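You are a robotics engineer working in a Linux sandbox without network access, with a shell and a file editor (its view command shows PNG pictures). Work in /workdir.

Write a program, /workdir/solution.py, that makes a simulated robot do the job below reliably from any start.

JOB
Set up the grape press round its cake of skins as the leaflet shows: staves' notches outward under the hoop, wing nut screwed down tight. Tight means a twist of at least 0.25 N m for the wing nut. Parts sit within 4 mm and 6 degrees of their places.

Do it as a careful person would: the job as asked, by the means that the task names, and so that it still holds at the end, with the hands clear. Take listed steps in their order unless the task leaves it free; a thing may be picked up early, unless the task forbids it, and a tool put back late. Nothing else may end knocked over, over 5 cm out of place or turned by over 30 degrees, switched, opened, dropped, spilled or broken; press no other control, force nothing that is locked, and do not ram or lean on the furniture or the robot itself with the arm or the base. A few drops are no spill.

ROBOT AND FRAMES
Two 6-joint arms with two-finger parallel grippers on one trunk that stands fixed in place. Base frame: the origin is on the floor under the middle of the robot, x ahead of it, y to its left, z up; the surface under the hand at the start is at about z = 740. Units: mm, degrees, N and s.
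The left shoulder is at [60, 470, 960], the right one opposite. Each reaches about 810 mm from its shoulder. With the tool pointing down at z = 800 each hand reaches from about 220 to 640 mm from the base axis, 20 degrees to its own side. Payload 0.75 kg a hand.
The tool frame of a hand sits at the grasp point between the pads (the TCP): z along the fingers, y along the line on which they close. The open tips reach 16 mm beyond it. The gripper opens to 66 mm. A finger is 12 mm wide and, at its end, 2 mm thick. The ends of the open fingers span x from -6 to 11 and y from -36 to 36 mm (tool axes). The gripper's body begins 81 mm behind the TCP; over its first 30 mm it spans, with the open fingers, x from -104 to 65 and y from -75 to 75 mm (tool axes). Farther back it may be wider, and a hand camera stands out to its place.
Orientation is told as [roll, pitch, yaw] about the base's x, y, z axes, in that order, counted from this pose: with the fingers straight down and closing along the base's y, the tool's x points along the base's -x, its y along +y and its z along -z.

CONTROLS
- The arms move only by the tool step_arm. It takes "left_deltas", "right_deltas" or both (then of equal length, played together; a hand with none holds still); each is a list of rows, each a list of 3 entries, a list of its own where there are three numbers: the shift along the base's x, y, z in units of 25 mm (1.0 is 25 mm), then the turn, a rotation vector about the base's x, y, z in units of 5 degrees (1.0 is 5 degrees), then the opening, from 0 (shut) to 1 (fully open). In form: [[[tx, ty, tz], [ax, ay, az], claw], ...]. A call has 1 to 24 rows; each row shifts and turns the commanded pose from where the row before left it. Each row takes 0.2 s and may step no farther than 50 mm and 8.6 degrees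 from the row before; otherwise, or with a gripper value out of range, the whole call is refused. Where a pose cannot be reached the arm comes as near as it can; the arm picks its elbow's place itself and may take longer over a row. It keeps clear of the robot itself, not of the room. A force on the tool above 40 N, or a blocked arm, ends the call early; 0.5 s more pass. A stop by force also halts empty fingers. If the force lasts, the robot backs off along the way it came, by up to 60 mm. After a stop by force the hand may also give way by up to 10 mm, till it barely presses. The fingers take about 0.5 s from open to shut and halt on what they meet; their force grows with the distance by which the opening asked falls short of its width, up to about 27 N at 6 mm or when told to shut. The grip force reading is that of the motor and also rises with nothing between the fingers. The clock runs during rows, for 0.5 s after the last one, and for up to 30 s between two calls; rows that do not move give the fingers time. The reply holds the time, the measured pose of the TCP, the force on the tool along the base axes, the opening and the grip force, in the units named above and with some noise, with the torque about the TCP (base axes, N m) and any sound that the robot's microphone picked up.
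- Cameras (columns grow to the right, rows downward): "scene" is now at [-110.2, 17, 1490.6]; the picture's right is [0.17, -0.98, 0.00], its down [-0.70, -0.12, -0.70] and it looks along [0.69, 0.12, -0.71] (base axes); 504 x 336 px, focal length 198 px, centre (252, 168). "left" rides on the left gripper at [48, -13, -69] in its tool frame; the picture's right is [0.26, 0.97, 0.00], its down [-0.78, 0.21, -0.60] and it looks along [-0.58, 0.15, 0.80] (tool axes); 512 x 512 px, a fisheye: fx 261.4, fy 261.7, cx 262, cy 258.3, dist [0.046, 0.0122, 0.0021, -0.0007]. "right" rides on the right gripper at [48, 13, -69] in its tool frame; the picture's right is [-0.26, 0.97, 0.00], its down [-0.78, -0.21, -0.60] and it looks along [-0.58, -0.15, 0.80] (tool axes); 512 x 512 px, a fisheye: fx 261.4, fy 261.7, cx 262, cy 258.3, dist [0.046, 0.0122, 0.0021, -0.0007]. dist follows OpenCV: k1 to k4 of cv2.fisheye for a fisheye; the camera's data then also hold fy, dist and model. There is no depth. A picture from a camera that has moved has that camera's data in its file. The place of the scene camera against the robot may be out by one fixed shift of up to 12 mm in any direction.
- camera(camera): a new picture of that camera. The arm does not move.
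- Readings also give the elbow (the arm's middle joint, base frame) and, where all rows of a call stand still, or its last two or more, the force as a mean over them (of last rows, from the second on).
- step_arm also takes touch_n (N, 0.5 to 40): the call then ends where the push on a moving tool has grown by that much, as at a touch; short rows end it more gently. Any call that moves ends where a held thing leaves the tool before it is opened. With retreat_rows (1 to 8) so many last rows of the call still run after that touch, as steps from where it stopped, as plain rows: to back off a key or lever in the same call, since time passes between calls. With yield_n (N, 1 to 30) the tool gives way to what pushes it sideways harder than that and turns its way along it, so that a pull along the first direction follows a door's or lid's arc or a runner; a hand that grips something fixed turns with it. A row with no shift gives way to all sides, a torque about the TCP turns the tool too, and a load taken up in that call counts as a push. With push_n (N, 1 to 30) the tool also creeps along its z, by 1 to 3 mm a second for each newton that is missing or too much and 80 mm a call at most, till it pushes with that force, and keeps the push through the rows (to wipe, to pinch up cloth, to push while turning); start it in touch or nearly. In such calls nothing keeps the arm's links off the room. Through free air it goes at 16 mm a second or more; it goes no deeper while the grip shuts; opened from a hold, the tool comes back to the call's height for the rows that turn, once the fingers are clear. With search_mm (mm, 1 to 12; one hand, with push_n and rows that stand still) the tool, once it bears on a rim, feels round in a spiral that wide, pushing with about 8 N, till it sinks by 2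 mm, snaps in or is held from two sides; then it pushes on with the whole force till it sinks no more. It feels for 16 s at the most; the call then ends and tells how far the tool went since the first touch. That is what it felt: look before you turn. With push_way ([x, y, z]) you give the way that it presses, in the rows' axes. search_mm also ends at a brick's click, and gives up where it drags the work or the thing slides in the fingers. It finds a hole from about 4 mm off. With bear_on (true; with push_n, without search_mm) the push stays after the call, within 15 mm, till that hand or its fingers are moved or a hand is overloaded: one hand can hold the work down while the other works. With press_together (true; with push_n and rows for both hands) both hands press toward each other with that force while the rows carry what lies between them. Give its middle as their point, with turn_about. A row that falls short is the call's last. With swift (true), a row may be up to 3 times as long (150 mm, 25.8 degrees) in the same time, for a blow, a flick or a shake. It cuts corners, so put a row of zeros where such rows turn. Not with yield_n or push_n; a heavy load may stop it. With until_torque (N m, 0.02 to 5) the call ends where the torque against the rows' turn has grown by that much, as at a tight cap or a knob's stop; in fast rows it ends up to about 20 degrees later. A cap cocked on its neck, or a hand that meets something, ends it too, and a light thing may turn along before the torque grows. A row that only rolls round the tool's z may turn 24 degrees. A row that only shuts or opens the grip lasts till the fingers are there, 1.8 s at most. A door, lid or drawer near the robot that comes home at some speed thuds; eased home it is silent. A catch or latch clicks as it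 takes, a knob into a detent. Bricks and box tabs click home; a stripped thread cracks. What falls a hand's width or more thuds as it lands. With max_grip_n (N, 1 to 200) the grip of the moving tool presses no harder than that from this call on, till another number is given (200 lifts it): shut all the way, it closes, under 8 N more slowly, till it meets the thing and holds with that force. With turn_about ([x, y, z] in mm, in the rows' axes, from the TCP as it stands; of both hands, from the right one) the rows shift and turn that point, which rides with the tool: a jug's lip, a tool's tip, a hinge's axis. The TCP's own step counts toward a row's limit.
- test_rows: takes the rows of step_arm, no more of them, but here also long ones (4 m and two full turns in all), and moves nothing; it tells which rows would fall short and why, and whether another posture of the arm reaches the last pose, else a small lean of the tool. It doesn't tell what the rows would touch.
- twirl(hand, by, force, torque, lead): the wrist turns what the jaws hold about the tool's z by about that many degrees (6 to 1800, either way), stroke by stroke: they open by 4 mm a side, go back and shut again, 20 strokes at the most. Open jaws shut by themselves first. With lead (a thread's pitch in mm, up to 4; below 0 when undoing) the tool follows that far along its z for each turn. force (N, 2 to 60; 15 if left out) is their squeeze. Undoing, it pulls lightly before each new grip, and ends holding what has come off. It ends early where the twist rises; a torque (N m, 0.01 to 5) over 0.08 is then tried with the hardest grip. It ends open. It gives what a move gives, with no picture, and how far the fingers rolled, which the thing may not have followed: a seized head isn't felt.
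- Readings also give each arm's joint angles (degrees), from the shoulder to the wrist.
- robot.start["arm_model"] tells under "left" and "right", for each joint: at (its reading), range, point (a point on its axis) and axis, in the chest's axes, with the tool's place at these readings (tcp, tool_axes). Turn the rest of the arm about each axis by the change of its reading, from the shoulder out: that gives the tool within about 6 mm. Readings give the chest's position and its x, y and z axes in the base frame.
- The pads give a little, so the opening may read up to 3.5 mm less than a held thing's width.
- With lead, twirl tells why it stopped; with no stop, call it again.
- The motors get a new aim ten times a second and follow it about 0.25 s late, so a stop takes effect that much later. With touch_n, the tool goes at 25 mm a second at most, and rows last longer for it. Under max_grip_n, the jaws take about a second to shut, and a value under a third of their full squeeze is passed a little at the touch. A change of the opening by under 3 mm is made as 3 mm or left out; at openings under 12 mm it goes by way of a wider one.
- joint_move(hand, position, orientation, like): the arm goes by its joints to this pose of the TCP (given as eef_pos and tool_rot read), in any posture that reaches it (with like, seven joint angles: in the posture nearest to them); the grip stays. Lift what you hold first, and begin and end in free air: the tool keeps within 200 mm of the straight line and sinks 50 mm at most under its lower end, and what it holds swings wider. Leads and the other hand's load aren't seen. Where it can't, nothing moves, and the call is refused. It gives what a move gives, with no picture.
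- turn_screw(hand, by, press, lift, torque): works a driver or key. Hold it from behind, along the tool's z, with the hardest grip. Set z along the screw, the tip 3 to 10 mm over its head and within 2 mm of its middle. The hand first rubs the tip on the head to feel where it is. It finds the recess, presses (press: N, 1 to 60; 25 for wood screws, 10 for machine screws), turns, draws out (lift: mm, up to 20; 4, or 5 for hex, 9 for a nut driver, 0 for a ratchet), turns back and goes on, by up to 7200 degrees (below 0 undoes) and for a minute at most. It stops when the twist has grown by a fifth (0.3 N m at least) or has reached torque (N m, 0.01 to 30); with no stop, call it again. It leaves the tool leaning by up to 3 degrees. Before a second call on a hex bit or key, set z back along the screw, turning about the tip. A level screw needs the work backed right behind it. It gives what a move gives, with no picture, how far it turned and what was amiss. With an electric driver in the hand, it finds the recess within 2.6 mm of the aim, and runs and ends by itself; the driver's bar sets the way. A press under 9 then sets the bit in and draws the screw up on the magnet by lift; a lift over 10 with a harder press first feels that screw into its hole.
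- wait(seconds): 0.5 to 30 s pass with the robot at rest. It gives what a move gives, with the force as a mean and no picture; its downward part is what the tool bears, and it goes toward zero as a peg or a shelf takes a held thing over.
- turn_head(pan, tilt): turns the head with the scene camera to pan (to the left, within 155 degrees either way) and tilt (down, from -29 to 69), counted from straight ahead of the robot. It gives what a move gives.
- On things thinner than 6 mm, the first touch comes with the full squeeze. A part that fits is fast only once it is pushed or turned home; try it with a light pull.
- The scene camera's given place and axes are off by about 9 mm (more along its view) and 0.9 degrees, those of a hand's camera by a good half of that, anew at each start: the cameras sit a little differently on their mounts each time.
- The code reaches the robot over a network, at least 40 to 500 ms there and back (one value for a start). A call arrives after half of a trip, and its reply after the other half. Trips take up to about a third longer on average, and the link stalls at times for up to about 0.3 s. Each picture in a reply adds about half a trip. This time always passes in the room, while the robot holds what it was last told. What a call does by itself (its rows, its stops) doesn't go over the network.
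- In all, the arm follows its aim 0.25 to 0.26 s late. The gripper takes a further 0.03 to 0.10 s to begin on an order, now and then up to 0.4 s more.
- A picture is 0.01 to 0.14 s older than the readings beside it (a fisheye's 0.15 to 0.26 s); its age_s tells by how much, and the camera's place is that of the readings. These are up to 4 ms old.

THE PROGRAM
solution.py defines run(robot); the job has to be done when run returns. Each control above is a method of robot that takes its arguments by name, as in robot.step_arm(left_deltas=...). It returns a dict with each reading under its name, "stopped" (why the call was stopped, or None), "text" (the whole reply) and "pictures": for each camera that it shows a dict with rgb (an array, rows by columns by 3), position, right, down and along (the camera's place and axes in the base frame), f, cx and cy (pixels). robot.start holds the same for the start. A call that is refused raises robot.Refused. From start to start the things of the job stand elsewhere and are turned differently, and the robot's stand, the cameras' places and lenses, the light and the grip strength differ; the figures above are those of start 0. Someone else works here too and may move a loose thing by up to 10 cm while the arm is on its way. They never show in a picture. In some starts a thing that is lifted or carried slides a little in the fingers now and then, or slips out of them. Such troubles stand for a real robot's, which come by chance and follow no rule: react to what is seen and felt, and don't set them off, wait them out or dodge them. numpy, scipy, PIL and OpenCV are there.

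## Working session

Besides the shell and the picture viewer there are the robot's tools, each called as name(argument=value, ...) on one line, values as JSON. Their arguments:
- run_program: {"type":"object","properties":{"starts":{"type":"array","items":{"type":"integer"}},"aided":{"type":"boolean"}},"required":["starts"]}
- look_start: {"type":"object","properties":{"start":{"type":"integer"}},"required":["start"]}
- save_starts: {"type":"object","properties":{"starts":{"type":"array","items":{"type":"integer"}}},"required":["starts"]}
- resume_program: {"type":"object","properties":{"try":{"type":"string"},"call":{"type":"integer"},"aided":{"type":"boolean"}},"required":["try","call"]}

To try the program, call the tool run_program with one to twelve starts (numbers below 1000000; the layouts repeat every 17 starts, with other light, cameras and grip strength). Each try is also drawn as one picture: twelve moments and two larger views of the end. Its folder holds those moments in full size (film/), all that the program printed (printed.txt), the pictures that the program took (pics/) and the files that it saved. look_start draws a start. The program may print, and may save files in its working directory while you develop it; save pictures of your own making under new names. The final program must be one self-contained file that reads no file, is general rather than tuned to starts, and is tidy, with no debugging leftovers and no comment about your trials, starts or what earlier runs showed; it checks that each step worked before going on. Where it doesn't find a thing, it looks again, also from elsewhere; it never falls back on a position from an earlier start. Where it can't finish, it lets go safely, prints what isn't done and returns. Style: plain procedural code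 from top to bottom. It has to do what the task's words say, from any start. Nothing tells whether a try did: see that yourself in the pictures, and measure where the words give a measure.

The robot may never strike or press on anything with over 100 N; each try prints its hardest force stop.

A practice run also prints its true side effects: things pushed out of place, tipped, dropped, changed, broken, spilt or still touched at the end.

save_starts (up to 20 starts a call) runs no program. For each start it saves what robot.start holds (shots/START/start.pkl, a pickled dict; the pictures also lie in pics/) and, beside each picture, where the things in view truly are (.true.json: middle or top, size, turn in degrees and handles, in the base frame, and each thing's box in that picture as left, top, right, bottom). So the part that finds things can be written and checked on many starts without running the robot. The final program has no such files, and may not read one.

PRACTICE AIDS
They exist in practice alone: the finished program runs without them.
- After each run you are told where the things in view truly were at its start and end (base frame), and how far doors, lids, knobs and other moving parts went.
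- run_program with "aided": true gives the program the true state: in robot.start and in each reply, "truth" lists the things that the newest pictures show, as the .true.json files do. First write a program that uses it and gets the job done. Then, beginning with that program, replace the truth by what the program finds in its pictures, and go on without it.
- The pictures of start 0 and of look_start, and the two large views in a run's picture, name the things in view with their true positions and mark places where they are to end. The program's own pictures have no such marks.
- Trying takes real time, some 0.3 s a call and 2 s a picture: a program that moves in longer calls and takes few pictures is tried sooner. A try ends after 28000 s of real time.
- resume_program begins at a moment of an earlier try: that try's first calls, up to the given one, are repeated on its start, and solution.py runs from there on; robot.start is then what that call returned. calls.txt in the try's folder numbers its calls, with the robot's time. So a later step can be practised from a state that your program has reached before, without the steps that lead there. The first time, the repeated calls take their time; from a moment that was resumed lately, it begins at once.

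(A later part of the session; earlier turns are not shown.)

```bash
cd /workdir; cut -c1-170 runs/044_start104/out.txt
```

```text
[38 125s] checkpoint stave0
[38 125s] stave right 7 lean 35.0 way 0 0 22 cost 2.4  [220.6 -52.2 791.1]
[52 176s]   pick True 5.8 [-0.4 -0.3 -0.4 -0.5 -0.1 -0. ]
[65 203s]   entry 1 1 [-0.1 -6.2 12.5] [-0.4  0.4  8.1] [-0.1  1.2  6.9] [ 5.9  5.1 -2.1] 2.8 felt 2.8 True [-0.1 -0.6  2.5]
[68 207s]   seated? [0.1 0.4 0.5 0.1 0.  0.1] ('true-base', array([61., -5., 77.]), -4.0, 0, 'est', array([61.2, -4.3, 77.5]))
[68 207s] checkpoint stave1
[68 207s] stave left 7 lean 30.0 way 0 0 22 cost 2.6  [423.5 126.3 791.1]
[84 240s]   pick True 5.8 [ 0.5  0.2 -0.1  0.3  0.1 -0.1]
[94 261s]   entry -1 1 [-1.3  4.1 12.8] [-0.9  0.   8.5] [ 0.1 -1.7  6.1] [ 4.2 -4.6 -1.8] 2.3 felt 2.3 True [-0.4  0.3  1.4]
[97 265s]   seated? [-0.1 -0.3  0.6 -0.5  0.1 -0.2] ('true-base', array([46., 40., 77.]), 41.0, 0, 'est', array([46.5, 39.6, 77.6]))
[97 265s] checkpoint stave2
[97 265s] stave left 7 lean 0.0 way 0 0 22 cost 9.0 stop [444.3 197.7 791. ]
[112 304s]   pick True 5.8 [ 0.9 -0.  -0.3 -0.  -0.1  0.1]
[119 320s]   before release [-0.1 -0.5 -0.4 -0.2  0.  -0.2] [ 0.3 -0.3  1.5]
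[122 324s]   set down True [260. 120.]
[122 324s] stave right 7 lean 30.0 way 0 0 22 cost 2.7  [259.6 119.7 791. ]
[140 359s]   pick True 5.8 [-0.1 -0.3  0.1 -0.4  0.1  0.3]
[142 365s]   PRESS NOT SEEN
[144 369s]   PRESS NOT SEEN
[154 397s]   before release [ 1.1  0.3  0.6 -0.1 -0.3  0.2] [ 2.4  7.4 -1.9]
[157 401s]   set down False [290. -30.]
[163 417s] stave left 7 lean 0.0 way 0 0 22 cost 8.7 stop [451.8 421.1 791. ]
[178 472s]   pick True 5.8 [ 0.   0.1  0.  -0.2 -0.3 -0. ]
[184 492s]   before release [ 0.3 -0.   0.1 -0.   0.1 -0.1] [ 1.2 -0.8  1.5]
[187 496s]   set down True [260. 120.]
[187 496s] stave right 7 lean 35.0 way 0 0 22 cost 2.4  [260.1 120.5 791. ]
[202 525s]   pick True 5.8 [-0.1 -0.2  0.1 -0.1  0.1 -0.1]
[212 548s]   entry 1 1 [-4.2 -4.  15.5] [-5.9  3.  16.1] [-3.3  7.3 17. ] [-0.1 -0.6 10.5] felt 17.0 True [-3.4  2.2 17.2]
[222 566s]   entry 1 0.6 [-1.4 -2.6 14. ] [-0.7  2.7  9.3] [1.2 3.5 7.4] [-0.8 -1.5  1.4] 2.6 felt 2.6 True [0.6 1.4 2.3]
[225 570s]   seated? [ 0.3  0.2  0.7  0.5 -0.1 -0.5] ('true-base', array([ -6., -61.,  77.]), -95.0, 0, 'est', array([ -5.1, -61.3,  77.7]))
[225 570s] checkpoint stave3
[225 570s] stave left 7 lean 40.0 way 0 0 22 cost 5.1  [363.  378.8 790.9]
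[239 595s]   pick True 5.8 [-1.1  0.2 -0.   0.1  0.1 -0.3]
[260 624s]   align: no room [12.] False
[270 644s]   before release [-1.3 -0.2  1.2 -0.1  0.3  0. ] [ 2.7 -5.5 -2.2]
[273 647s]   set down True [410.  90.]
[273 647s] stave left 7 lean 50.0 way 0 0 22 cost 4.1  [407.3  87.2 790.9]
[287 666s]   pick True 5.8 [-0.2  0.3  0.7  0.1  0.2 -0.2]
[305 689s]   align: no room [12.] False
[313 711s]   before release [ 0.7  0.7 -0.6  0.  -0.   0. ] [ 3.3  0.1 -4.5]
[316 714s]   set down False [440. 330.]
[322 729s] stave left 7 lean 0.0 way 0 0 22 cost 9.9 stop [455.5 266.2 791.1]
[339 770s]   pick True 5.8 [ 0.1  0.6  0.7  0.7  0.1 -0.1]
[346 784s]   before release [ 0.5 -0.5  0.4 -0.   0.  -0.2] [-3.9  1.4  0.1]
[349 788s]   set down True [410. 210.]
[349 788s] stave left 7 lean 45.0 way 0 0 22 cost 3.6  [409.6 209.6 790.9]
[363 812s]   pick True 5.8 [ 0.3  0.2 -0.7 -0.   0.1  0.1]
[388 843s]   align: off [ 3.5 26.7 13.  19.3 -2.  -3.3]
[396 863s]   before release [-0.7 -0.3 -0.3  0.2 -0.3 -0.1] [-3.   1.1  1.1]
[399 867s]   set down False [380. 120.]
[406 884s] stave left 7 lean 5.0 way 0 0 22 cost 9.9 stop [529.2 265.  791. ]
[421 921s]   pick True 5.8 [ 0.1  0.4 -0.4  0.4  0.1  0. ]
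[426 934s]   before release [ 0.1  0.2 -0.1 -0.1 -0.1  0.2] [-0.2 -0.8  1.7]
[429 938s]   set down True [410. 240.]
[429 938s] stave left 7 lean 45.0 way 0 0 22 cost 3.6  [410.5 240.1 791. ]
[443 962s]   pick True 5.8 [-0.9  0.5  0.8 -1.1  0.4 -1.3]
[458 985s]   align: no room [12.] False
[466 1006s]   before release [-0.5  0.3  0.3  0.2 -0.1 -0.4] [0.  0.6 1. ]
[469 1009s]   set down True [410. 240.]
[469 1009s] stave left 7 lean 40.0 way 0 0 22 cost 4.3  [409.5 240.3 790.9]
[482 1025s]   pick True 5.8 [ 1.1 -0.  -1.4 -0.5 -0.3 -0.2]
[497 1046s]   align: no room [12.] False
[508 1069s]   before release [ 3.4 -0.2 -1.3  0.  -0.6  0.1] [-2.5  2.5  1.3]
[511 1073s]   set down True [410. 240.]
[511 1073s] stave left 7 lean 45.0 way 0 0 22 cost 3.8  [407.9 241.  791. ]
[526 1090s]   pick True 5.8 [ 1.7  1.   1.7 -3.1 -1.1 -2.9]
[532 1104s]   align: no room [12.] False
[541 1126s]   before release [ 0.2 -0.3 -0.2 -0.3 -0.1 -0.1] [-1.1  2.5  1.6]
[544 1130s]   set down False [410. 240.]
[551 1151s] stave left 7 lean 15.0 way 0 0 22 cost 10.6 stop [544.6 163.8 791. ]
[566 1183s]   pick True 5.8 [ 0.1  0.5  1.6  0.5  0.1 -0.1]
[573 1198s]   before release [ 0.5  0.8 -0.3 -0.1  0.   0. ] [0.9 1.4 1.9]
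[576 1202s]   set down True [530. 330.]
[576 1202s] stave left 7 lean 45.0 way 0 0 22 cost 3.6  [529.2 330.7 791. ]
[592 1228s]   pick True 5.8 [-0.5  0.2 -0.4  0.   0.1 -0.2]
[613 1256s]   align: no room [12.] False
[624 1277s]   before release [ 0.6 -2.3  0.5 -0.2 -0.3 -0.4] [-0.8 -2.2  5.8]
[627 1280s]   set down False [260. 120.]
[693 1508s] stave left 7 lean 45.0 way 0 0 22 cost 11.0 stop [440.3 399.2 758. ]
[708 1545s]   pick True 5.8 [-0.5  0.1 -0.6 -0.3  0.3  0.1]
[708 1545s] FAILED stave
[716 1574s]   before release [ 0.8 -0.3  0.5 -0.2 -0.   0. ] [-0.3 -0.8  0.8]
[719 1578s]   set down True [500. 330.]
Not done: the staves, the hoop, the boards, the blocks, the plate, starting the nut, tightening the nut, keeping the blocks even
[720 1584s] base [ 485. -103.] -95.0 est[-1.3 -0.8] 60/0 61/0 62/0
[720 1584s] real 2042 cpu 433
```

```bash
cd /workdir; wc -l src/*.py
```

```text
    74 src/a_poses.py
   169 src/b_shapes.py
   163 src/c_filter.py
   625 src/d_vision.py
   144 src/e_motion.py
   151 src/f_clear.py
   271 src/g_plan.py
   152 src/h_look.py
   275 src/i_handle.py
   312 src/j_fit.py
   109 src/k_nut.py
   107 src/z_run.py
  2552 total
```

```bash
cd /workdir; cat src/g_plan.py
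```

```text
# ------------------------------------------------------------------ choosing grips

PAD, TIP = np.array([3.0, 0.0, 10.5]), np.array([3.0, 0.0, 16.7])
HOVER, LAST_RESORT = 45.0, 20.0


def grips(sites, azimuth, width, most_lean=60, cost=0.0, step=10, fits=True):
    """Grips with level jaws at these sites, leaning about the line on which they close.

    A grip that doesn't fit serves only to carry the thing to a better place.
    """
    return [SimpleNamespace(tool=pointing(site, azimuth + flip, lean) @ pose(-PAD), width=width,
                            cost=cost + (lean / 45) ** 2 + (lean < -5) * 0.5 + off,
                            least_room=1.5, fits=fits)
            for site, off in sites for flip in (0, 180)
            for lean in range(-most_lean, most_lean + 1, step)]


STAVE.grips = (
    grips([((-2.5, y, 91.5), abs(y) / 25) for y in (-8, 0, 8)], 90, 7, 65, step=5)
    + grips([((0, 0, 70), 1)], 90, 12, 130, cost=2)
    + grips([((-2.5, 0, 88), 0), ((-3, 0, 70), 0.5), ((3, 0, 70), 0.5)], 0, 38, 130, cost=1))
PINCHES = grips([((0, y, 93), abs(y) / 10) for y in (-14, 0, 14)], 90, 12, 50)
HOOP.grips = [grip for side in (45, 90, 135) for grip in
              grips([(apply(spin(z=side), (65, 0, 11)), 0)], side + 90, 4.8, 40, step=5)]
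BOARD.grips = grips([((26, y, 25), abs(y) / 30) for y in (-24, -12, 0, 12, 24)], 90, 14)
BLOCK.grips = grips([((x, 0, 17), (x / 30) ** 2) for x in (-32, -22, -12, 0, 12, 22, 32)], 0, 24)
SLIDES = grips([((x, 0, 17), abs(x) / 30) for x in (-42, -32, -22, 22, 32, 42)], 0, 24, 50)
# A low lens sees a block end on, and loses its far end in the gloss.
for each in BLOCK.grips + SLIDES:
    each.cost += max(60 - apply(each.tool, (48, 0, -69))[2], 0) / 7
PLATE.grips = grips([((0, 0, 15.5), 0)], 0, 34, 50, step=5)
NUT.grips = [grip for azimuth in (0, -22, 22) for grip in
             grips([((0, 0, 11), abs(azimuth) / 15)], azimuth, 32.2, 50, step=5)]
NUT.grips += grips([((x, 0, 26), 2) for x in (-24, 24)], 0, 8.2, fits=False)
NUT.grips += grips([((0, 0, 25), LAST_RESORT + 6)], 90, 60, fits=False)
NUT.grips += [grip for azimuth in (-40, 40) for grip in
              grips([((0, 0, 12), 5)], azimuth, 32.2, 50, fits=False)]
SHOVES = [SimpleNamespace(tool=pointing((0, 0, 0), azimuth, lean, roll) @ pose(-TIP), width=0,
                          cost=(lean / 45) ** 2, least_room=1.5)
          for azimuth in range(-80, 81, 20) for lean in range(0, 51, 10)
          for roll in range(-90, 91, 30)]


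def cheapest(costs):
    """The arm and the grip with the least cost."""
    return np.unravel_index(costs.argmin(), costs.shape)


def approach(swing=0, tip=0, play=22, cost=0):
    """A way to aim open jaws at a thing, which they will swing or tip as they close."""
    return SimpleNamespace(swing=swing, tip=tip, play=play, cost=cost)


def swung(thing, angle):
    """The pose of a thing, turned about its own upright through its middle."""
    return where(thing) @ pose(thing.kind.middle, angle * UP) @ pose(-thing.kind.middle)


def tipped(grip, angle):
    """A grip with the jaws out of level by this angle."""
    pad = apply(grip.tool, PAD)
    turn = pose(pad + abs(angle) / 7 * UP, angle * np.cross(UP, grip.tool[:3, 1])) @ pose(-pad)
    return SimpleNamespace(tool=turn @ grip.tool, width=grip.width, least_room=grip.least_room)


def grip_strain(frame, choices, lift):
    """For each arm and grip, the cost of holding a thing at this frame and above it."""
    tools = frame @ np.array([grip.tool for grip in choices])
    return np.array([np.maximum(strain(arm, tools), strain(arm, raised(tools, lift)))
                     for arm in world.arms])


def grip_costs(frame, choices, scene, play, lift=HOVER, own=()):
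    """The same, with a cost for nearness to other things when the jaws have this play."""
    least = min(grip.least_room for grip in choices)
    cost = grip_strain(frame, choices, lift)
    tools = frame @ np.array([grip.tool for grip in choices])
    widths = np.array([grip.width for grip in choices])
    for width in set(widths):
        points = hand_points(min(width + play, OPEN))
        which = np.flatnonzero((widths == width) & np.isfinite(cost).any(0))
        room = np.where(clearance(points, tools[which], list(own), FAR) > 0.8, FAR, -FAR)
        for height in (0, 14, 30, HOVER):
            left = room > least
            room[left] = np.minimum(room[left], clearance(
                points, raised(tools[which[left]], height), scene, floor=8))
        cost[:, which] += np.where(room > least, 8 / np.maximum(room, 1), np.inf)
    return cost


def approaches(thing):
    sort, T = thing.kind, where(thing)
    swings = range(0, 360, sort.turns) if sort in (PLATE, HOOP) else [0]
    ways = [approach(swing) for swing in swings]
    if len(swings) == 1 and T[2, 2] > 0.9 and T[2, 3] < TABLE + 2.5:
        ways += [approach(swing, play=22 + abs(swing) / 2, cost=abs(swing) / 6 - 1)
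                 for swing in (-15, 15, -30, 30)]
        ways += [approach(swing, tip, 26 + abs(swing) / 2, LAST_RESORT + abs(tip) / 10 + abs(swing) / 6)
                 for swing in (0, -30, 30) for tip in (-12, 12, -24, 24)]
    return ways + [approach(swing, play=11, cost=LAST_RESORT + 2) for swing in swings]


def pick_options(thing, scene):
    """For each arm and grip, the least cost of taking the thing, and the approach that gives it."""
    sort, ways = thing.kind, approaches(thing)
    costs = np.full((len(ways), 2, len(sort.grips)), np.inf)
    for cost, way in zip(costs, ways):
        if way.cost < costs.min() + LAST_RESORT / 2:
            choices = [tipped(grip, way.tip) if way.tip else grip for grip in sort.grips]
            cost[:] = grip_costs(swung(thing, way.swing), choices, scene, way.play,
                                 own=[(sort, where(thing))])
            widest = 30 if way.swing and sort is not PLATE else OPEN
            cost += [np.inf if grip.width > widest else way.cost + grip.cost for grip in sort.grips]
    return costs.min(0), np.array(ways)[costs.argmin(0)]


def resting_spots(sort, rest, scene):
    """Free places on the table where a thing could be set down in this way, at several yaws."""
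    grid = np.mgrid[max(world.table_edge + 55, 260):620:30, -330:331:30].reshape(2, -1).T
    clouds = np.vstack([apply(T, other.cloud[::6]) for other, T in scene])
    clouds = np.vstack([clouds[clouds[:, 2] < TABLE + 130, :2], *world.bad_spots])
    room = np.array([norm(clouds - spot, axis=1).min() for spot in grid])
    level = moved(rest, -apply(rest, sort.middle) * [1, 1, 0])
    spread = norm(apply(level, sort.cloud)[:, :2], axis=1).max()
    free = (room > spread + 14) & (grid[:, 0] > world.table_edge + spread + 10)
    return [pose((*spot, TABLE), (0, 0, yaw)) @ level
            for spot in grid[free] for yaw in range(0, 360, 20)]


def best_stopover(sort, rest, choices, before, after, scene):
    """Where to set a thing down, so that it can be taken again in a grip that suits its seat."""
    first = np.flatnonzero(np.isfinite(before).any(0))
    second = np.flatnonzero(np.isfinite(after).any(0))
    if not len(first) or not len(second):
        return None
    before, given = before[:, first], [choices[i] for i in first]
    after = after[:, second] + [sort.grips[i].cost for i in second]
    wanted = [sort.grips[i] for i in second]
    spots = resting_spots(sort, rest, scene)
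    hopes = [(before + grip_strain(spot, given, HOVER)).min()
             + (after + grip_strain(spot, wanted, HOVER)).min() for spot in spots]
    best = SimpleNamespace(cost=np.inf)
    for tried, index in enumerate(np.argsort(hopes)):
        if hopes[index] + 1.3 >= best.cost or (tried > 25 and best.cost < np.inf) or tried > 300:
            break
        spot = spots[index]
        down = before + grip_costs(spot, given, scene, 14)
        cost = down.min() + (after + grip_costs(spot, wanted, scene, 22, own=[(sort, spot)])).min()
        cost += sum(other is STAVE and norm((T - spot)[:3, 3]) < 110 for other, T in scene) / 2
        if cost < best.cost:
            side, grip = cheapest(down)
            best = SimpleNamespace(cost=cost, side=side, grip=first[grip], spot=spot)
    return best if best.cost < np.inf else None


def plan_stopover(thing, choices, before, after):
    """A stopover upright or, failing that, one from which the thing can be stood upright."""
    sort, scene = thing.kind, scene_without(thing)
    stop = best_stopover(sort, sort.rests[0], choices, before, after, scene)
    spots = resting_spots(sort, sort.rests[0], scene)[::7]
    if stop or not spots or not np.isfinite(after).any():
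        return stop
    after = np.min([grip_strain(spot, sort.grips, HOVER) for spot in spots], 0)
    for index, grip in enumerate(sort.grips):
        points = hand_points(grip.width + 14)
        after[:, index] += 5 if height_of(points, (spots[0] @ grip.tool)[None]) > 15 else np.inf
    return best_stopover(sort, nearest_rest(sort, where(thing)), choices, before, after, scene)


def seat_costs(sort, seats, choices=None, shift=(0, 0, 0)):
    """For each seat, arm and grip, the cost of bringing a thing there and seeing it well.

    A lens close to the spindle is blinded by it, and one straight over a stave misses its foot.
    """
    base, choices, costs = moved(where(world.base), shift), choices or sort.grips, []
    scene = scene_without(world.base) + [(BASE, base)]
    lenses = np.array([[(grip.tool @ arm.camera.frame)[:3, 3] for grip in choices]
                       for arm in world.arms])
    given = np.maximum(60 - norm(lenses[..., :2], axis=2), 0) / 12 * (sort is STAVE)
    given += [0 if grip.fits else np.inf for grip in choices]
    for seat in seats:
        squint = np.maximum(70 - norm(apply(seat, lenses) - SPINDLE_TOP * UP, axis=2), 0) / 12
        costs.append(given + squint + grip_costs(raised(base @ seat, sort.short), choices, scene,
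                                                 4, sort.lift - sort.short))
    return np.array(costs)


def as_plan(thing, ways, side, grip, cost, spot=None):
    return SimpleNamespace(thing=thing, arm=world.arms[side], grip=thing.kind.grips[grip],
                           way=ways[side, grip], cost=cost, spot=spot)


def plan_move(sort, seats):
    """Which loose thing of this kind to take, and how, to fill one of these seats."""
    after = seat_costs(sort, seats).min(0)
    options, plans = [], []
    for thing in loose_parts(sort):
        before, ways = pick_options(thing, scene_without(thing))
        before += thing.failures * world.dice.uniform(0, 4, before.shape)
        options.append((thing, before, ways))
        plans.append(as_plan(thing, ways, *cheapest(before + after), (before + after).min()))
    if all(plan.cost > 11 for plan in plans):
        for thing, before, ways in sorted(options, key=lambda option: option[1].min())[:2]:
            stop = plan_stopover(thing, sort.grips, before, after)
            if stop:
                plans.append(as_plan(thing, ways, stop.side, stop.grip, stop.cost + 5, stop.spot))
    best = min(plans, key=lambda plan: plan.cost, default=None)
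    return best if best and best.cost < np.inf else None


def later_cost(part, site, *more):
    """The cost of taking a part when its turn comes, with the press at this site."""
    gone = [other for other in loose_parts() if ORDER.index(other.kind) <= ORDER.index(part.kind)]
    press = [(sort, site) for sort in (BASE, *more)]
    return pick_options(part, scene_without(world.base, *gone) + press)[0].min()


def plan_to_free(part, site):
    """How to move a part, if it could hardly be taken once the press is built at this site."""
    if later_cost(part, site, BUILT) < 13:
        return None
    before, ways = pick_options(part, scene_without(part))
    stop = plan_stopover(part, part.kind.grips, before, np.zeros(before.shape))
    return stop and as_plan(part, ways, stop.side, stop.grip, stop.cost, stop.spot)


def plan_site():
    """Where the press stands or, if it keeps slots or parts out of reach there, a little nearer."""
    def effort(shift):
        site = moved(home, shift)
        if clearance(BASE.marks, site[None], scene_without(world.base)) < 3 and shift.any():
            return np.inf
        slots = seat_costs(STAVE, STAVE_SEATS, shift=shift) + [grip.cost for grip in STAVE.grips]
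        parts = sum(min(later_cost(part, site), 30) for part in barred)
        return min(slots.min((1, 2)).max(), 30) + parts + norm(shift) / 20

    home = where(world.base)
    barred = [part for part in loose_parts() if later_cost(part, home) > LAST_RESORT]
    lines = [(arm.shoulder - home[:3, 3]) * [1, 1, 0] for arm in world.arms]
    shifts = [np.zeros(3)] + [far * line / norm(line) for far in (12, 22, 32) for line in lines]
    return home if effort(shifts[0]) < 5.2 else moved(home, min(shifts, key=effort))


# ------------------------------------------------------------------ where the parts belong

STAVE_SEATS = [spin(z=45 * k) @ pose((SLOT_RADIUS, 0, SLOT_FLOOR)) for k in range(8)]
HOOP_SEAT = pose((0, 0, SLOT_FLOOR + 80), (0, 0, 90))
BOARD_SEATS = [spin(z=yaw) @ pose((0.8, 0, CAKE_TOP)) for yaw in (90, -90)]
BLOCK_SEATS = [pose((x, 0, CAKE_TOP + 35.5), (0, 0, 90)) for x in (21.5, -21.5)]
PLATE_SEAT = pose((0, 0, CAKE_TOP + 59.5))
NUT_SEAT = pose((0, 0, SPINDLE_TOP - 8))
# How high above its seat a part first meets the press, how far above and outside the seat it is
# first brought, and how well it has to be lined up.
STAVE.lift, STAVE.aside, HOOP.short = 42, 12, 25
HOOP.mouth, HOOP.lift, HOOP.aside, HOOP.slack = 22, 134, 0, 1.5
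BOARD.inward, BLOCK.inward, PLATE.inward = 1.6, 1.0, 0
BOARD.mouth, BOARD.lift, BOARD.aside, BOARD.slack = 30, 58, 22, 1.0
BLOCK.mouth, BLOCK.lift, BLOCK.aside, BLOCK.slack = 6, 36, 16, 1.0
PLATE.mouth, PLATE.lift, PLATE.aside, PLATE.slack = 44, 80, 0, 0.8
NUT.mouth, NUT.lift, NUT.aside, NUT.slack = 8, 30, 0, 0.8


def outward(seat):
    return spin(z=heading(seat[:3, 3]))[:3, 0]


def all_turns(seat, step):
    return [seat @ spin(z=yaw) for yaw in range(0, 360, step)]
```

```bash
cd /workdir; cat src/i_handle.py; cat src/z_run.py
```

```text
# ------------------------------------------------------------------ taking and setting down

EMPTY = 1.2


def call_in_doubt(thing):
    """Has a loose thing looked at again before it is trusted."""
    thing.sightings, thing.visits, thing.elusive = 1, 0, False


def still_there(pic, thing):
    """Measures a loose thing anew, and tells whether it is still about where it was.

    One that was missed before, and has since been seen from elsewhere, is just hard to make out.
    """
    before = where(thing)
    loosen(thing, [1.5, 1.5, 0.3, 0.2, 0.2, 1.5])
    if track(pic, thing, [doubt_of(thing, [7, 7, 0.3, 0.2, 0.2, 8])]):
        change = gap(inv(before) @ where(thing))
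        return norm(change[:3]) < 12 and norm(change[3:]) < 15
    if thing.elusive and thing.sightings > 1:
        return True
    call_in_doubt(thing)
    thing.elusive = True
    return False


def rise(arm, height):
    """Lifts the hand straight up, and toward the shoulder where the arm is too short for that."""
    inward = (arm.shoulder - where(arm)[:3, 3]) * [1, 1, 0]
    goals = [moved(where(arm), height * (UP + share * inward / norm(inward)))
             for share in (0, 0.15, 0.3, 0.6, 1)]
    return not glide(arm, next((goal for goal in goals if reachable(arm, goal)), goals[-1]), 8)


def take_hold(plan):
    """Closes the jaws on a thing, by sight, and tells whether they have it."""
    arm, thing, grip, way = plan.arm, plan.thing, plan.grip, plan.way

    def goal(height):
        return raised(swung(thing, way.swing), height) @ tipped(grip, way.tip).tool

    opening = grip.width + way.play
    thing.facing = min(thing.facing, SURE_OF_FACING)
    clear_the_way(arm)
    set_opening(arm, min(opening, arm.opening))
    if not travel(arm, goal(HOVER)):
        return False
    set_opening(arm, opening)
    pic = take_picture(arm)
    if not (find_press(pic) and still_there(pic, thing)):
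        return False
    settle(arm, goal(22), min(way.play / 9, 2.5), PAD)
    if not still_there(take_picture(arm), thing):
        rise(arm, HOVER - 22)
        return False
    settle(arm, goal(5), min(way.play / 11, 2), PAD)
    track(take_picture(arm), thing, [doubt_of(thing, [3, 3, 0.3, 0.2, 0.2, 3])])
    settle(arm, goal(0), 1.2, PAD)
    miss = gap(inv(where(arm)) @ goal(0)) * [1, 0, 1, 0, 1, 0]
    set_opening(arm, 0)
    set_opening(arm, 0)
    if not -4.5 < arm.width - grip.width < 2.5:
        set_opening(arm, opening)
        rise(arm, HOVER)
        call_in_doubt(thing)
        return False
    put(thing, where(arm) @ nudge(miss) @ inv(grip.tool), arm, [1.5, 1.5, 1.5, 2.5, 2.5, 2.5])
    arm.held, arm.grip, arm.gripped = thing, grip, arm.width
    return True


def pick(plan):
    """Lifts a thing as planned, and tells whether it is in the hand."""
    arm, thing = plan.arm, plan.thing
    from_table, T = lies_flat(thing), where(thing)
    if not take_hold(plan):
        return False
    thing.facing *= T[2, 2] > 0.9
    world.at_work, world.clues = True, {}
    note_load(arm)
    lift = HOVER if T[2, 3] < TABLE + 60 else thing.kind.lift
    if not (rise(arm, lift) and see_held(arm, 1)):
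        return False
    if from_table and not (plan.way.tip or is_secure(arm)):
        say('  SLID')#DEV
        set_down(arm, resting(thing.kind, where(thing)))
    return arm.held is not None


def is_secure(arm):
    """Whether the pads still have the held thing well between them."""
    pad = apply(inv(arm.held.frame), [PAD])
    return arm.width > arm.gripped - 2 and distance_to(arm.held.kind, pad)[0] < 1.5


def check_grip(arm):
    """Notices a part that has slipped out of the hand."""
    if arm.held is not None and arm.width < EMPTY:
        say('  LOST')#DEV
        forget(arm.held)
        arm.held = None
        set_opening(arm, 20)
        rise(arm, HOVER)


def slide_of(arm, size):
    """The covariance of a slide between the jaws, in the held thing's frame."""
    A = adjoint(inv(arm.held.frame) @ pose(PAD))
    return A @ np.diag(np.square([size, 0.15, size, 0.25, 2.5 * size, 0.25])) @ A.T


def see_held(arm, slide=0.3):
    """Measures the held thing and the press in one picture. After a carry, the slide is 1."""
    if arm.width < EMPTY:
        return False
    pic = take_picture(arm)
    loosen(world.base, [0.3, 0.3, 0, 0, 0, 0.2])
    world.cov[arm.held.at, arm.held.at] += slide_of(arm, slide)
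    slight, far = [slide_of(arm, 3)], [slide_of(arm, 9)] * 2
    seen = track(pic, arm.held, slight + far * (slide >= 1)) or track(pic, arm.held, far)
    return find_press(pic) and seen


def carry(arm, seat):
    """Takes the held thing to the press, above its seat, and looks whether it is still held well."""
    sort = arm.held.kind
    place = moved(seat, sort.lift * UP + sort.aside * outward(seat))
    return travel(arm, tool_for(arm, place)) and see_held(arm, 1) and is_secure(arm)


def held_grip(arm):
    return SimpleNamespace(tool=inv(arm.held.frame), width=arm.grip.width, cost=0,
                           least_room=-1, fits=arm.grip.fits)


def tool_for(arm, place):
    """The tool pose that puts the held thing at this place of the press."""
    return where(world.base) @ place @ inv(arm.held.frame)


def error_from(arm, place):
    return gap(inv(where(world.base) @ place) @ where(arm.held))


def align(arm, place, slack):
    """Brings the held thing to a place of the press by sight, and tells whether it is about there."""
    for _ in range(4):
        goal = tool_for(arm, place)
        room = clearance(hand_points(arm.width), goal[None], scene_without())
        if room < -1 or not reachable(arm, goal):
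            say('  align: no room',room,reachable(arm,goal))#DEV
            return False
        settle(arm, goal, slack, arm.held.frame[:3, 3], (1, 1, 0.5))
        if not see_held(arm):
            return False
        error = error_from(arm, place)
        shift, turn = norm(error[:3] * [1, 1, 0.5]), norm(error[3:])
        if shift < slack and turn < 1 + slack / 2:
            break
    if not(shift < slack + 2.5 and turn < 4): say('  align: off',error)#DEV
    return shift < slack + 2.5 and turn < 4


def feed(arm, places, pace=1.5):
    """Leads the held thing slowly through places of the press, where it may touch."""
    tools = [where(arm)] + [tool_for(arm, place) for place in places]
    path = [q for A, B in zip(tools, tools[1:]) for q in straight(arm, A, B, pace)]
    return not follow(arm, path, free=False)


def press_down(arm, place):
    """Lowers the held thing to a place. The arm is soft: if it stops short, it is sent deeper."""
    for deeper in (0, 4, 8):
        feed(arm, [raised(place, -deeper)])
        if error_from(arm, place)[2] < 3:
            break
    say('  deeper',deeper,force(arm)) if deeper else 0#DEV


def let_go(arm, play):
    """Opens the jaws, as far as the play or the room allows, and lifts the hand off the thing."""
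    thing, scene = arm.held, scene_without()
    tools = np.array([raised(where(arm), height) for height in (0, 15, 30)])
    while play > 6 and clearance(hand_points(arm.grip.width + play), tools, scene, 8).min() < 1.5:
        play -= 2
    put(thing, where(thing), None, [2, 2, 2, 2, 2, 2])
    unsettle_press()
    arm.held = None
    set_opening(arm, arm.grip.width + play)
    note_load(arm)
    rise(arm, HOVER)
    return thing


def set_down(arm, spot):
    """Stands the held thing on the table, without pressing: a stave tips at a touch."""
    def goal(height):
        return raised(spot, height) @ inv(arm.held.frame)

    if norm((where(arm.held) - spot)[:2, 3]) < 15 or travel(arm, goal(HOVER)):
        see_held(arm, 1)
        settle(arm, goal(10), 2)
        see_held(arm)
        if arm.width < EMPTY:
            return False
        settle(arm, goal(2.2), 1.2, arm.held.frame[:3, 3])
        miss = gap(inv(raised(spot, 2.2)) @ where(arm.held))
        say('  before release',miss,force(arm))#DEV
        if norm(miss[:3]) < 5 and norm(miss[3:]) < 5:
            thing = let_go(arm, 20)
            put(thing, spot, None, [3, 3, 0.3, 0.2, 0.2, 3])
            return still_there(take_picture(arm), thing)
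        rise(arm, HOVER)
    if arm.width > EMPTY:
        world.bad_spots.append(spot[:2, 3])
    return False


def stopover_for(arm, seats=()):
    """A place on the table for the held part: if possible, one that gives a better grip for these
    seats; at worst, one where it is set down just as it hangs in the jaws."""
    part, grip = arm.held, [held_grip(arm)]
    before = np.array([[0 if other is arm else np.inf] for other in world.arms])
    anyhow = np.zeros((2, len(part.kind.grips)))
    tool = pointing((0, 0, 0), 0, 15)
    points = np.vstack([FINGER_POINTS, apply(part.frame, part.kind.cloud)])
    hanging = raised(tool, 1 - apply(tool, points)[:, 2].min()) @ part.frame
    return (seats and plan_stopover(part, grip, before, seat_costs(part.kind, seats).min(0))
            or plan_stopover(part, grip, before, anyhow)
            or best_stopover(part.kind, hanging, grip, before, anyhow, scene_without(part)))


def put_away(arm):
    """Sets down whatever the hand holds, where it is easy to take again."""
    for _ in range(5):
        check_grip(arm)
        stop = arm.held and stopover_for(arm)
        if stop:
            set_down(arm, stop.spot)


def shove(thing, site, way, far):
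    """Pushes a thing of the press with the shut fingertips, from a free site of its own frame."""
    ahead = where(thing)[:3, :3] @ way
    start = pose(apply(where(thing), site))
    costs = (grip_costs(start, SHOVES, scene_without(), 0) + [push.cost for push in SHOVES]
             + grip_costs(moved(start, (far + 6) * ahead), SHOVES, scene_without(thing), 0))
    side, index = cheapest(costs)
    arm = world.arms[side]

    def goal(height):
        return pose(apply(where(thing), site) + height * UP) @ SHOVES[index].tool

    if costs.min() == np.inf or not clear_the_way(arm):
        return False
    set_opening(arm, 0)
    if not travel(arm, goal(HOVER)):
        return False
    for height in (15, 0):
        find_press(take_picture(arm))
        settle(arm, goal(height), 1.2, TIP)
    here, steps = where(arm), np.arange(0, 20, 0.25)
    fingers = apply(inv(where(thing)) @ here, hand_points(0))
    free = sum(distance_to(thing.kind, fingers + step * way).min() > 0 for step in steps) / 4
    glide(arm, moved(here, (free + far) * ahead), 2, free=False)
    settle(arm, moved(here, (free + far) * ahead), 1.0, TIP)
    gone = (apply(where(arm), TIP) - apply(here, TIP)) @ ahead - free
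    say('  shoved',arm.side,round(costs.min(),1),free,round(far,1),round(gone,1),force(arm))#DEV
    thing.frame = thing.frame @ pose(max(gone, 0) * way)
    loosen(thing, np.array([1, 1, 0, 0, 0, 0.7]) * (1 + far / 6))
    glide(arm, moved(where(arm), -5 * ahead), 3)
    return rise(arm, HOVER)


# ------------------------------------------------------------------ the job

def begin(robot):
    world.robot, world.cov, world.things = robot, np.zeros((0, 0)), []
    world.edge_votes, world.table_edge, world.bad_spots = 0, TABLE_AREA[0], []
    world.unseen, world.searched = np.ones(len(CELLS), bool), False
    world.at_work, world.clues, world.lost_at = False, {}, CELLS.mean(0)
    world.dice = np.random.default_rng(0)
    world.arms = [new_arm(side, robot.start) for side in ("left", "right")]
    take_readings(robot.start)
    world.base = new_thing(BASE, pose((450, 0, TABLE)), None, [150, 150, 0.3, 0.1, 0.1, 20])
    world.things.append(world.base)


def free_far_parts(site):
    """Brings nearer the parts that the press would bar once it is built."""
    for _ in range(5):
        complete_stock()
        plan = next(filter(None, (plan_to_free(part, site) for part in loose_parts())), None)
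        if plan is None:
            break
        say('free',plan.thing.kind.name,middle_of(plan.thing))#DEV
        pick(plan)
        put_away(plan.arm)


def make_room():
    """Sees to it that the arms reach all parts and slots, if need be by drawing the press near."""
    site = plan_site()
    for _ in range(4):
        free_far_parts(site)
        left = (inv(where(world.base)) @ site)[:3, 3] * [1, 1, 0]
        if norm(left) < 6:
            break
        say('draw',left,true_press())#DEV
        shove(world.base, 86 * left / norm(left) + 31 * UP, left / norm(left), norm(left))
        look_at_thing(world.base)
    return True


def fit_staves():
    """Fills the slots, the farthest first, and looks whether all the staves still stand."""
    for _ in range(3):
        for seat in sorted(STAVE_SEATS, key=lambda seat: -(where(world.base) @ seat)[0, 3]):
            filled = any(np.allclose(stave.seat, seat) for stave in seated(STAVE))
            if not (filled or fill(STAVE, [seat])):
                return False
        if all([is_seated(stave, stave.seat) for stave in survey_staves(world.arms)]):
            return True
    return False


def fit_hoop():
    if not fill(HOOP, all_turns(HOOP_SEAT, 180)):
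        return False
    straighten_staves()
    return True


def fit_boards():
    return all(fill(BOARD, [seat]) for seat in BOARD_SEATS)


def fit_blocks():
    if not all(fill(BLOCK, all_turns(seat, 180)) for seat in BLOCK_SEATS):
        return False
    centre_blocks(2.0)
    return True


def fit_plate():
    if not fill(PLATE, all_turns(PLATE_SEAT, 20)):
        return False
    centre_blocks(2.8)
    return True


def fit_nut():
    return fill(NUT, all_turns(NUT_SEAT, 20))


def tighten_nut():
    return screw_down(seated(NUT)[0])


def check_press():
    """Looks whether the blocks, which alone are free to shift, have kept their places."""
    return misfit(survey_blocks()) < 4


def run(robot):
    begin(robot)
    steps = [("finding the press", first_look), ("making room", make_room),
             ("the staves", fit_staves), ("the hoop", fit_hoop), ("the boards", fit_boards),
             ("the blocks", fit_blocks), ("the plate", fit_plate), ("starting the nut", fit_nut),
             ("tightening the nut", tighten_nut), ("keeping the blocks even", check_press)]
    try:
        while steps and steps[0][1]():
            steps.pop(0)
    except robot.Refused as refusal:
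        print("The robot refused a move:", refusal)
    for arm in world.arms:
        put_away(arm)
        park(arm)
    print("Not done: " + ", ".join(name for name, _ in steps) if steps else "The press is set up.")
```

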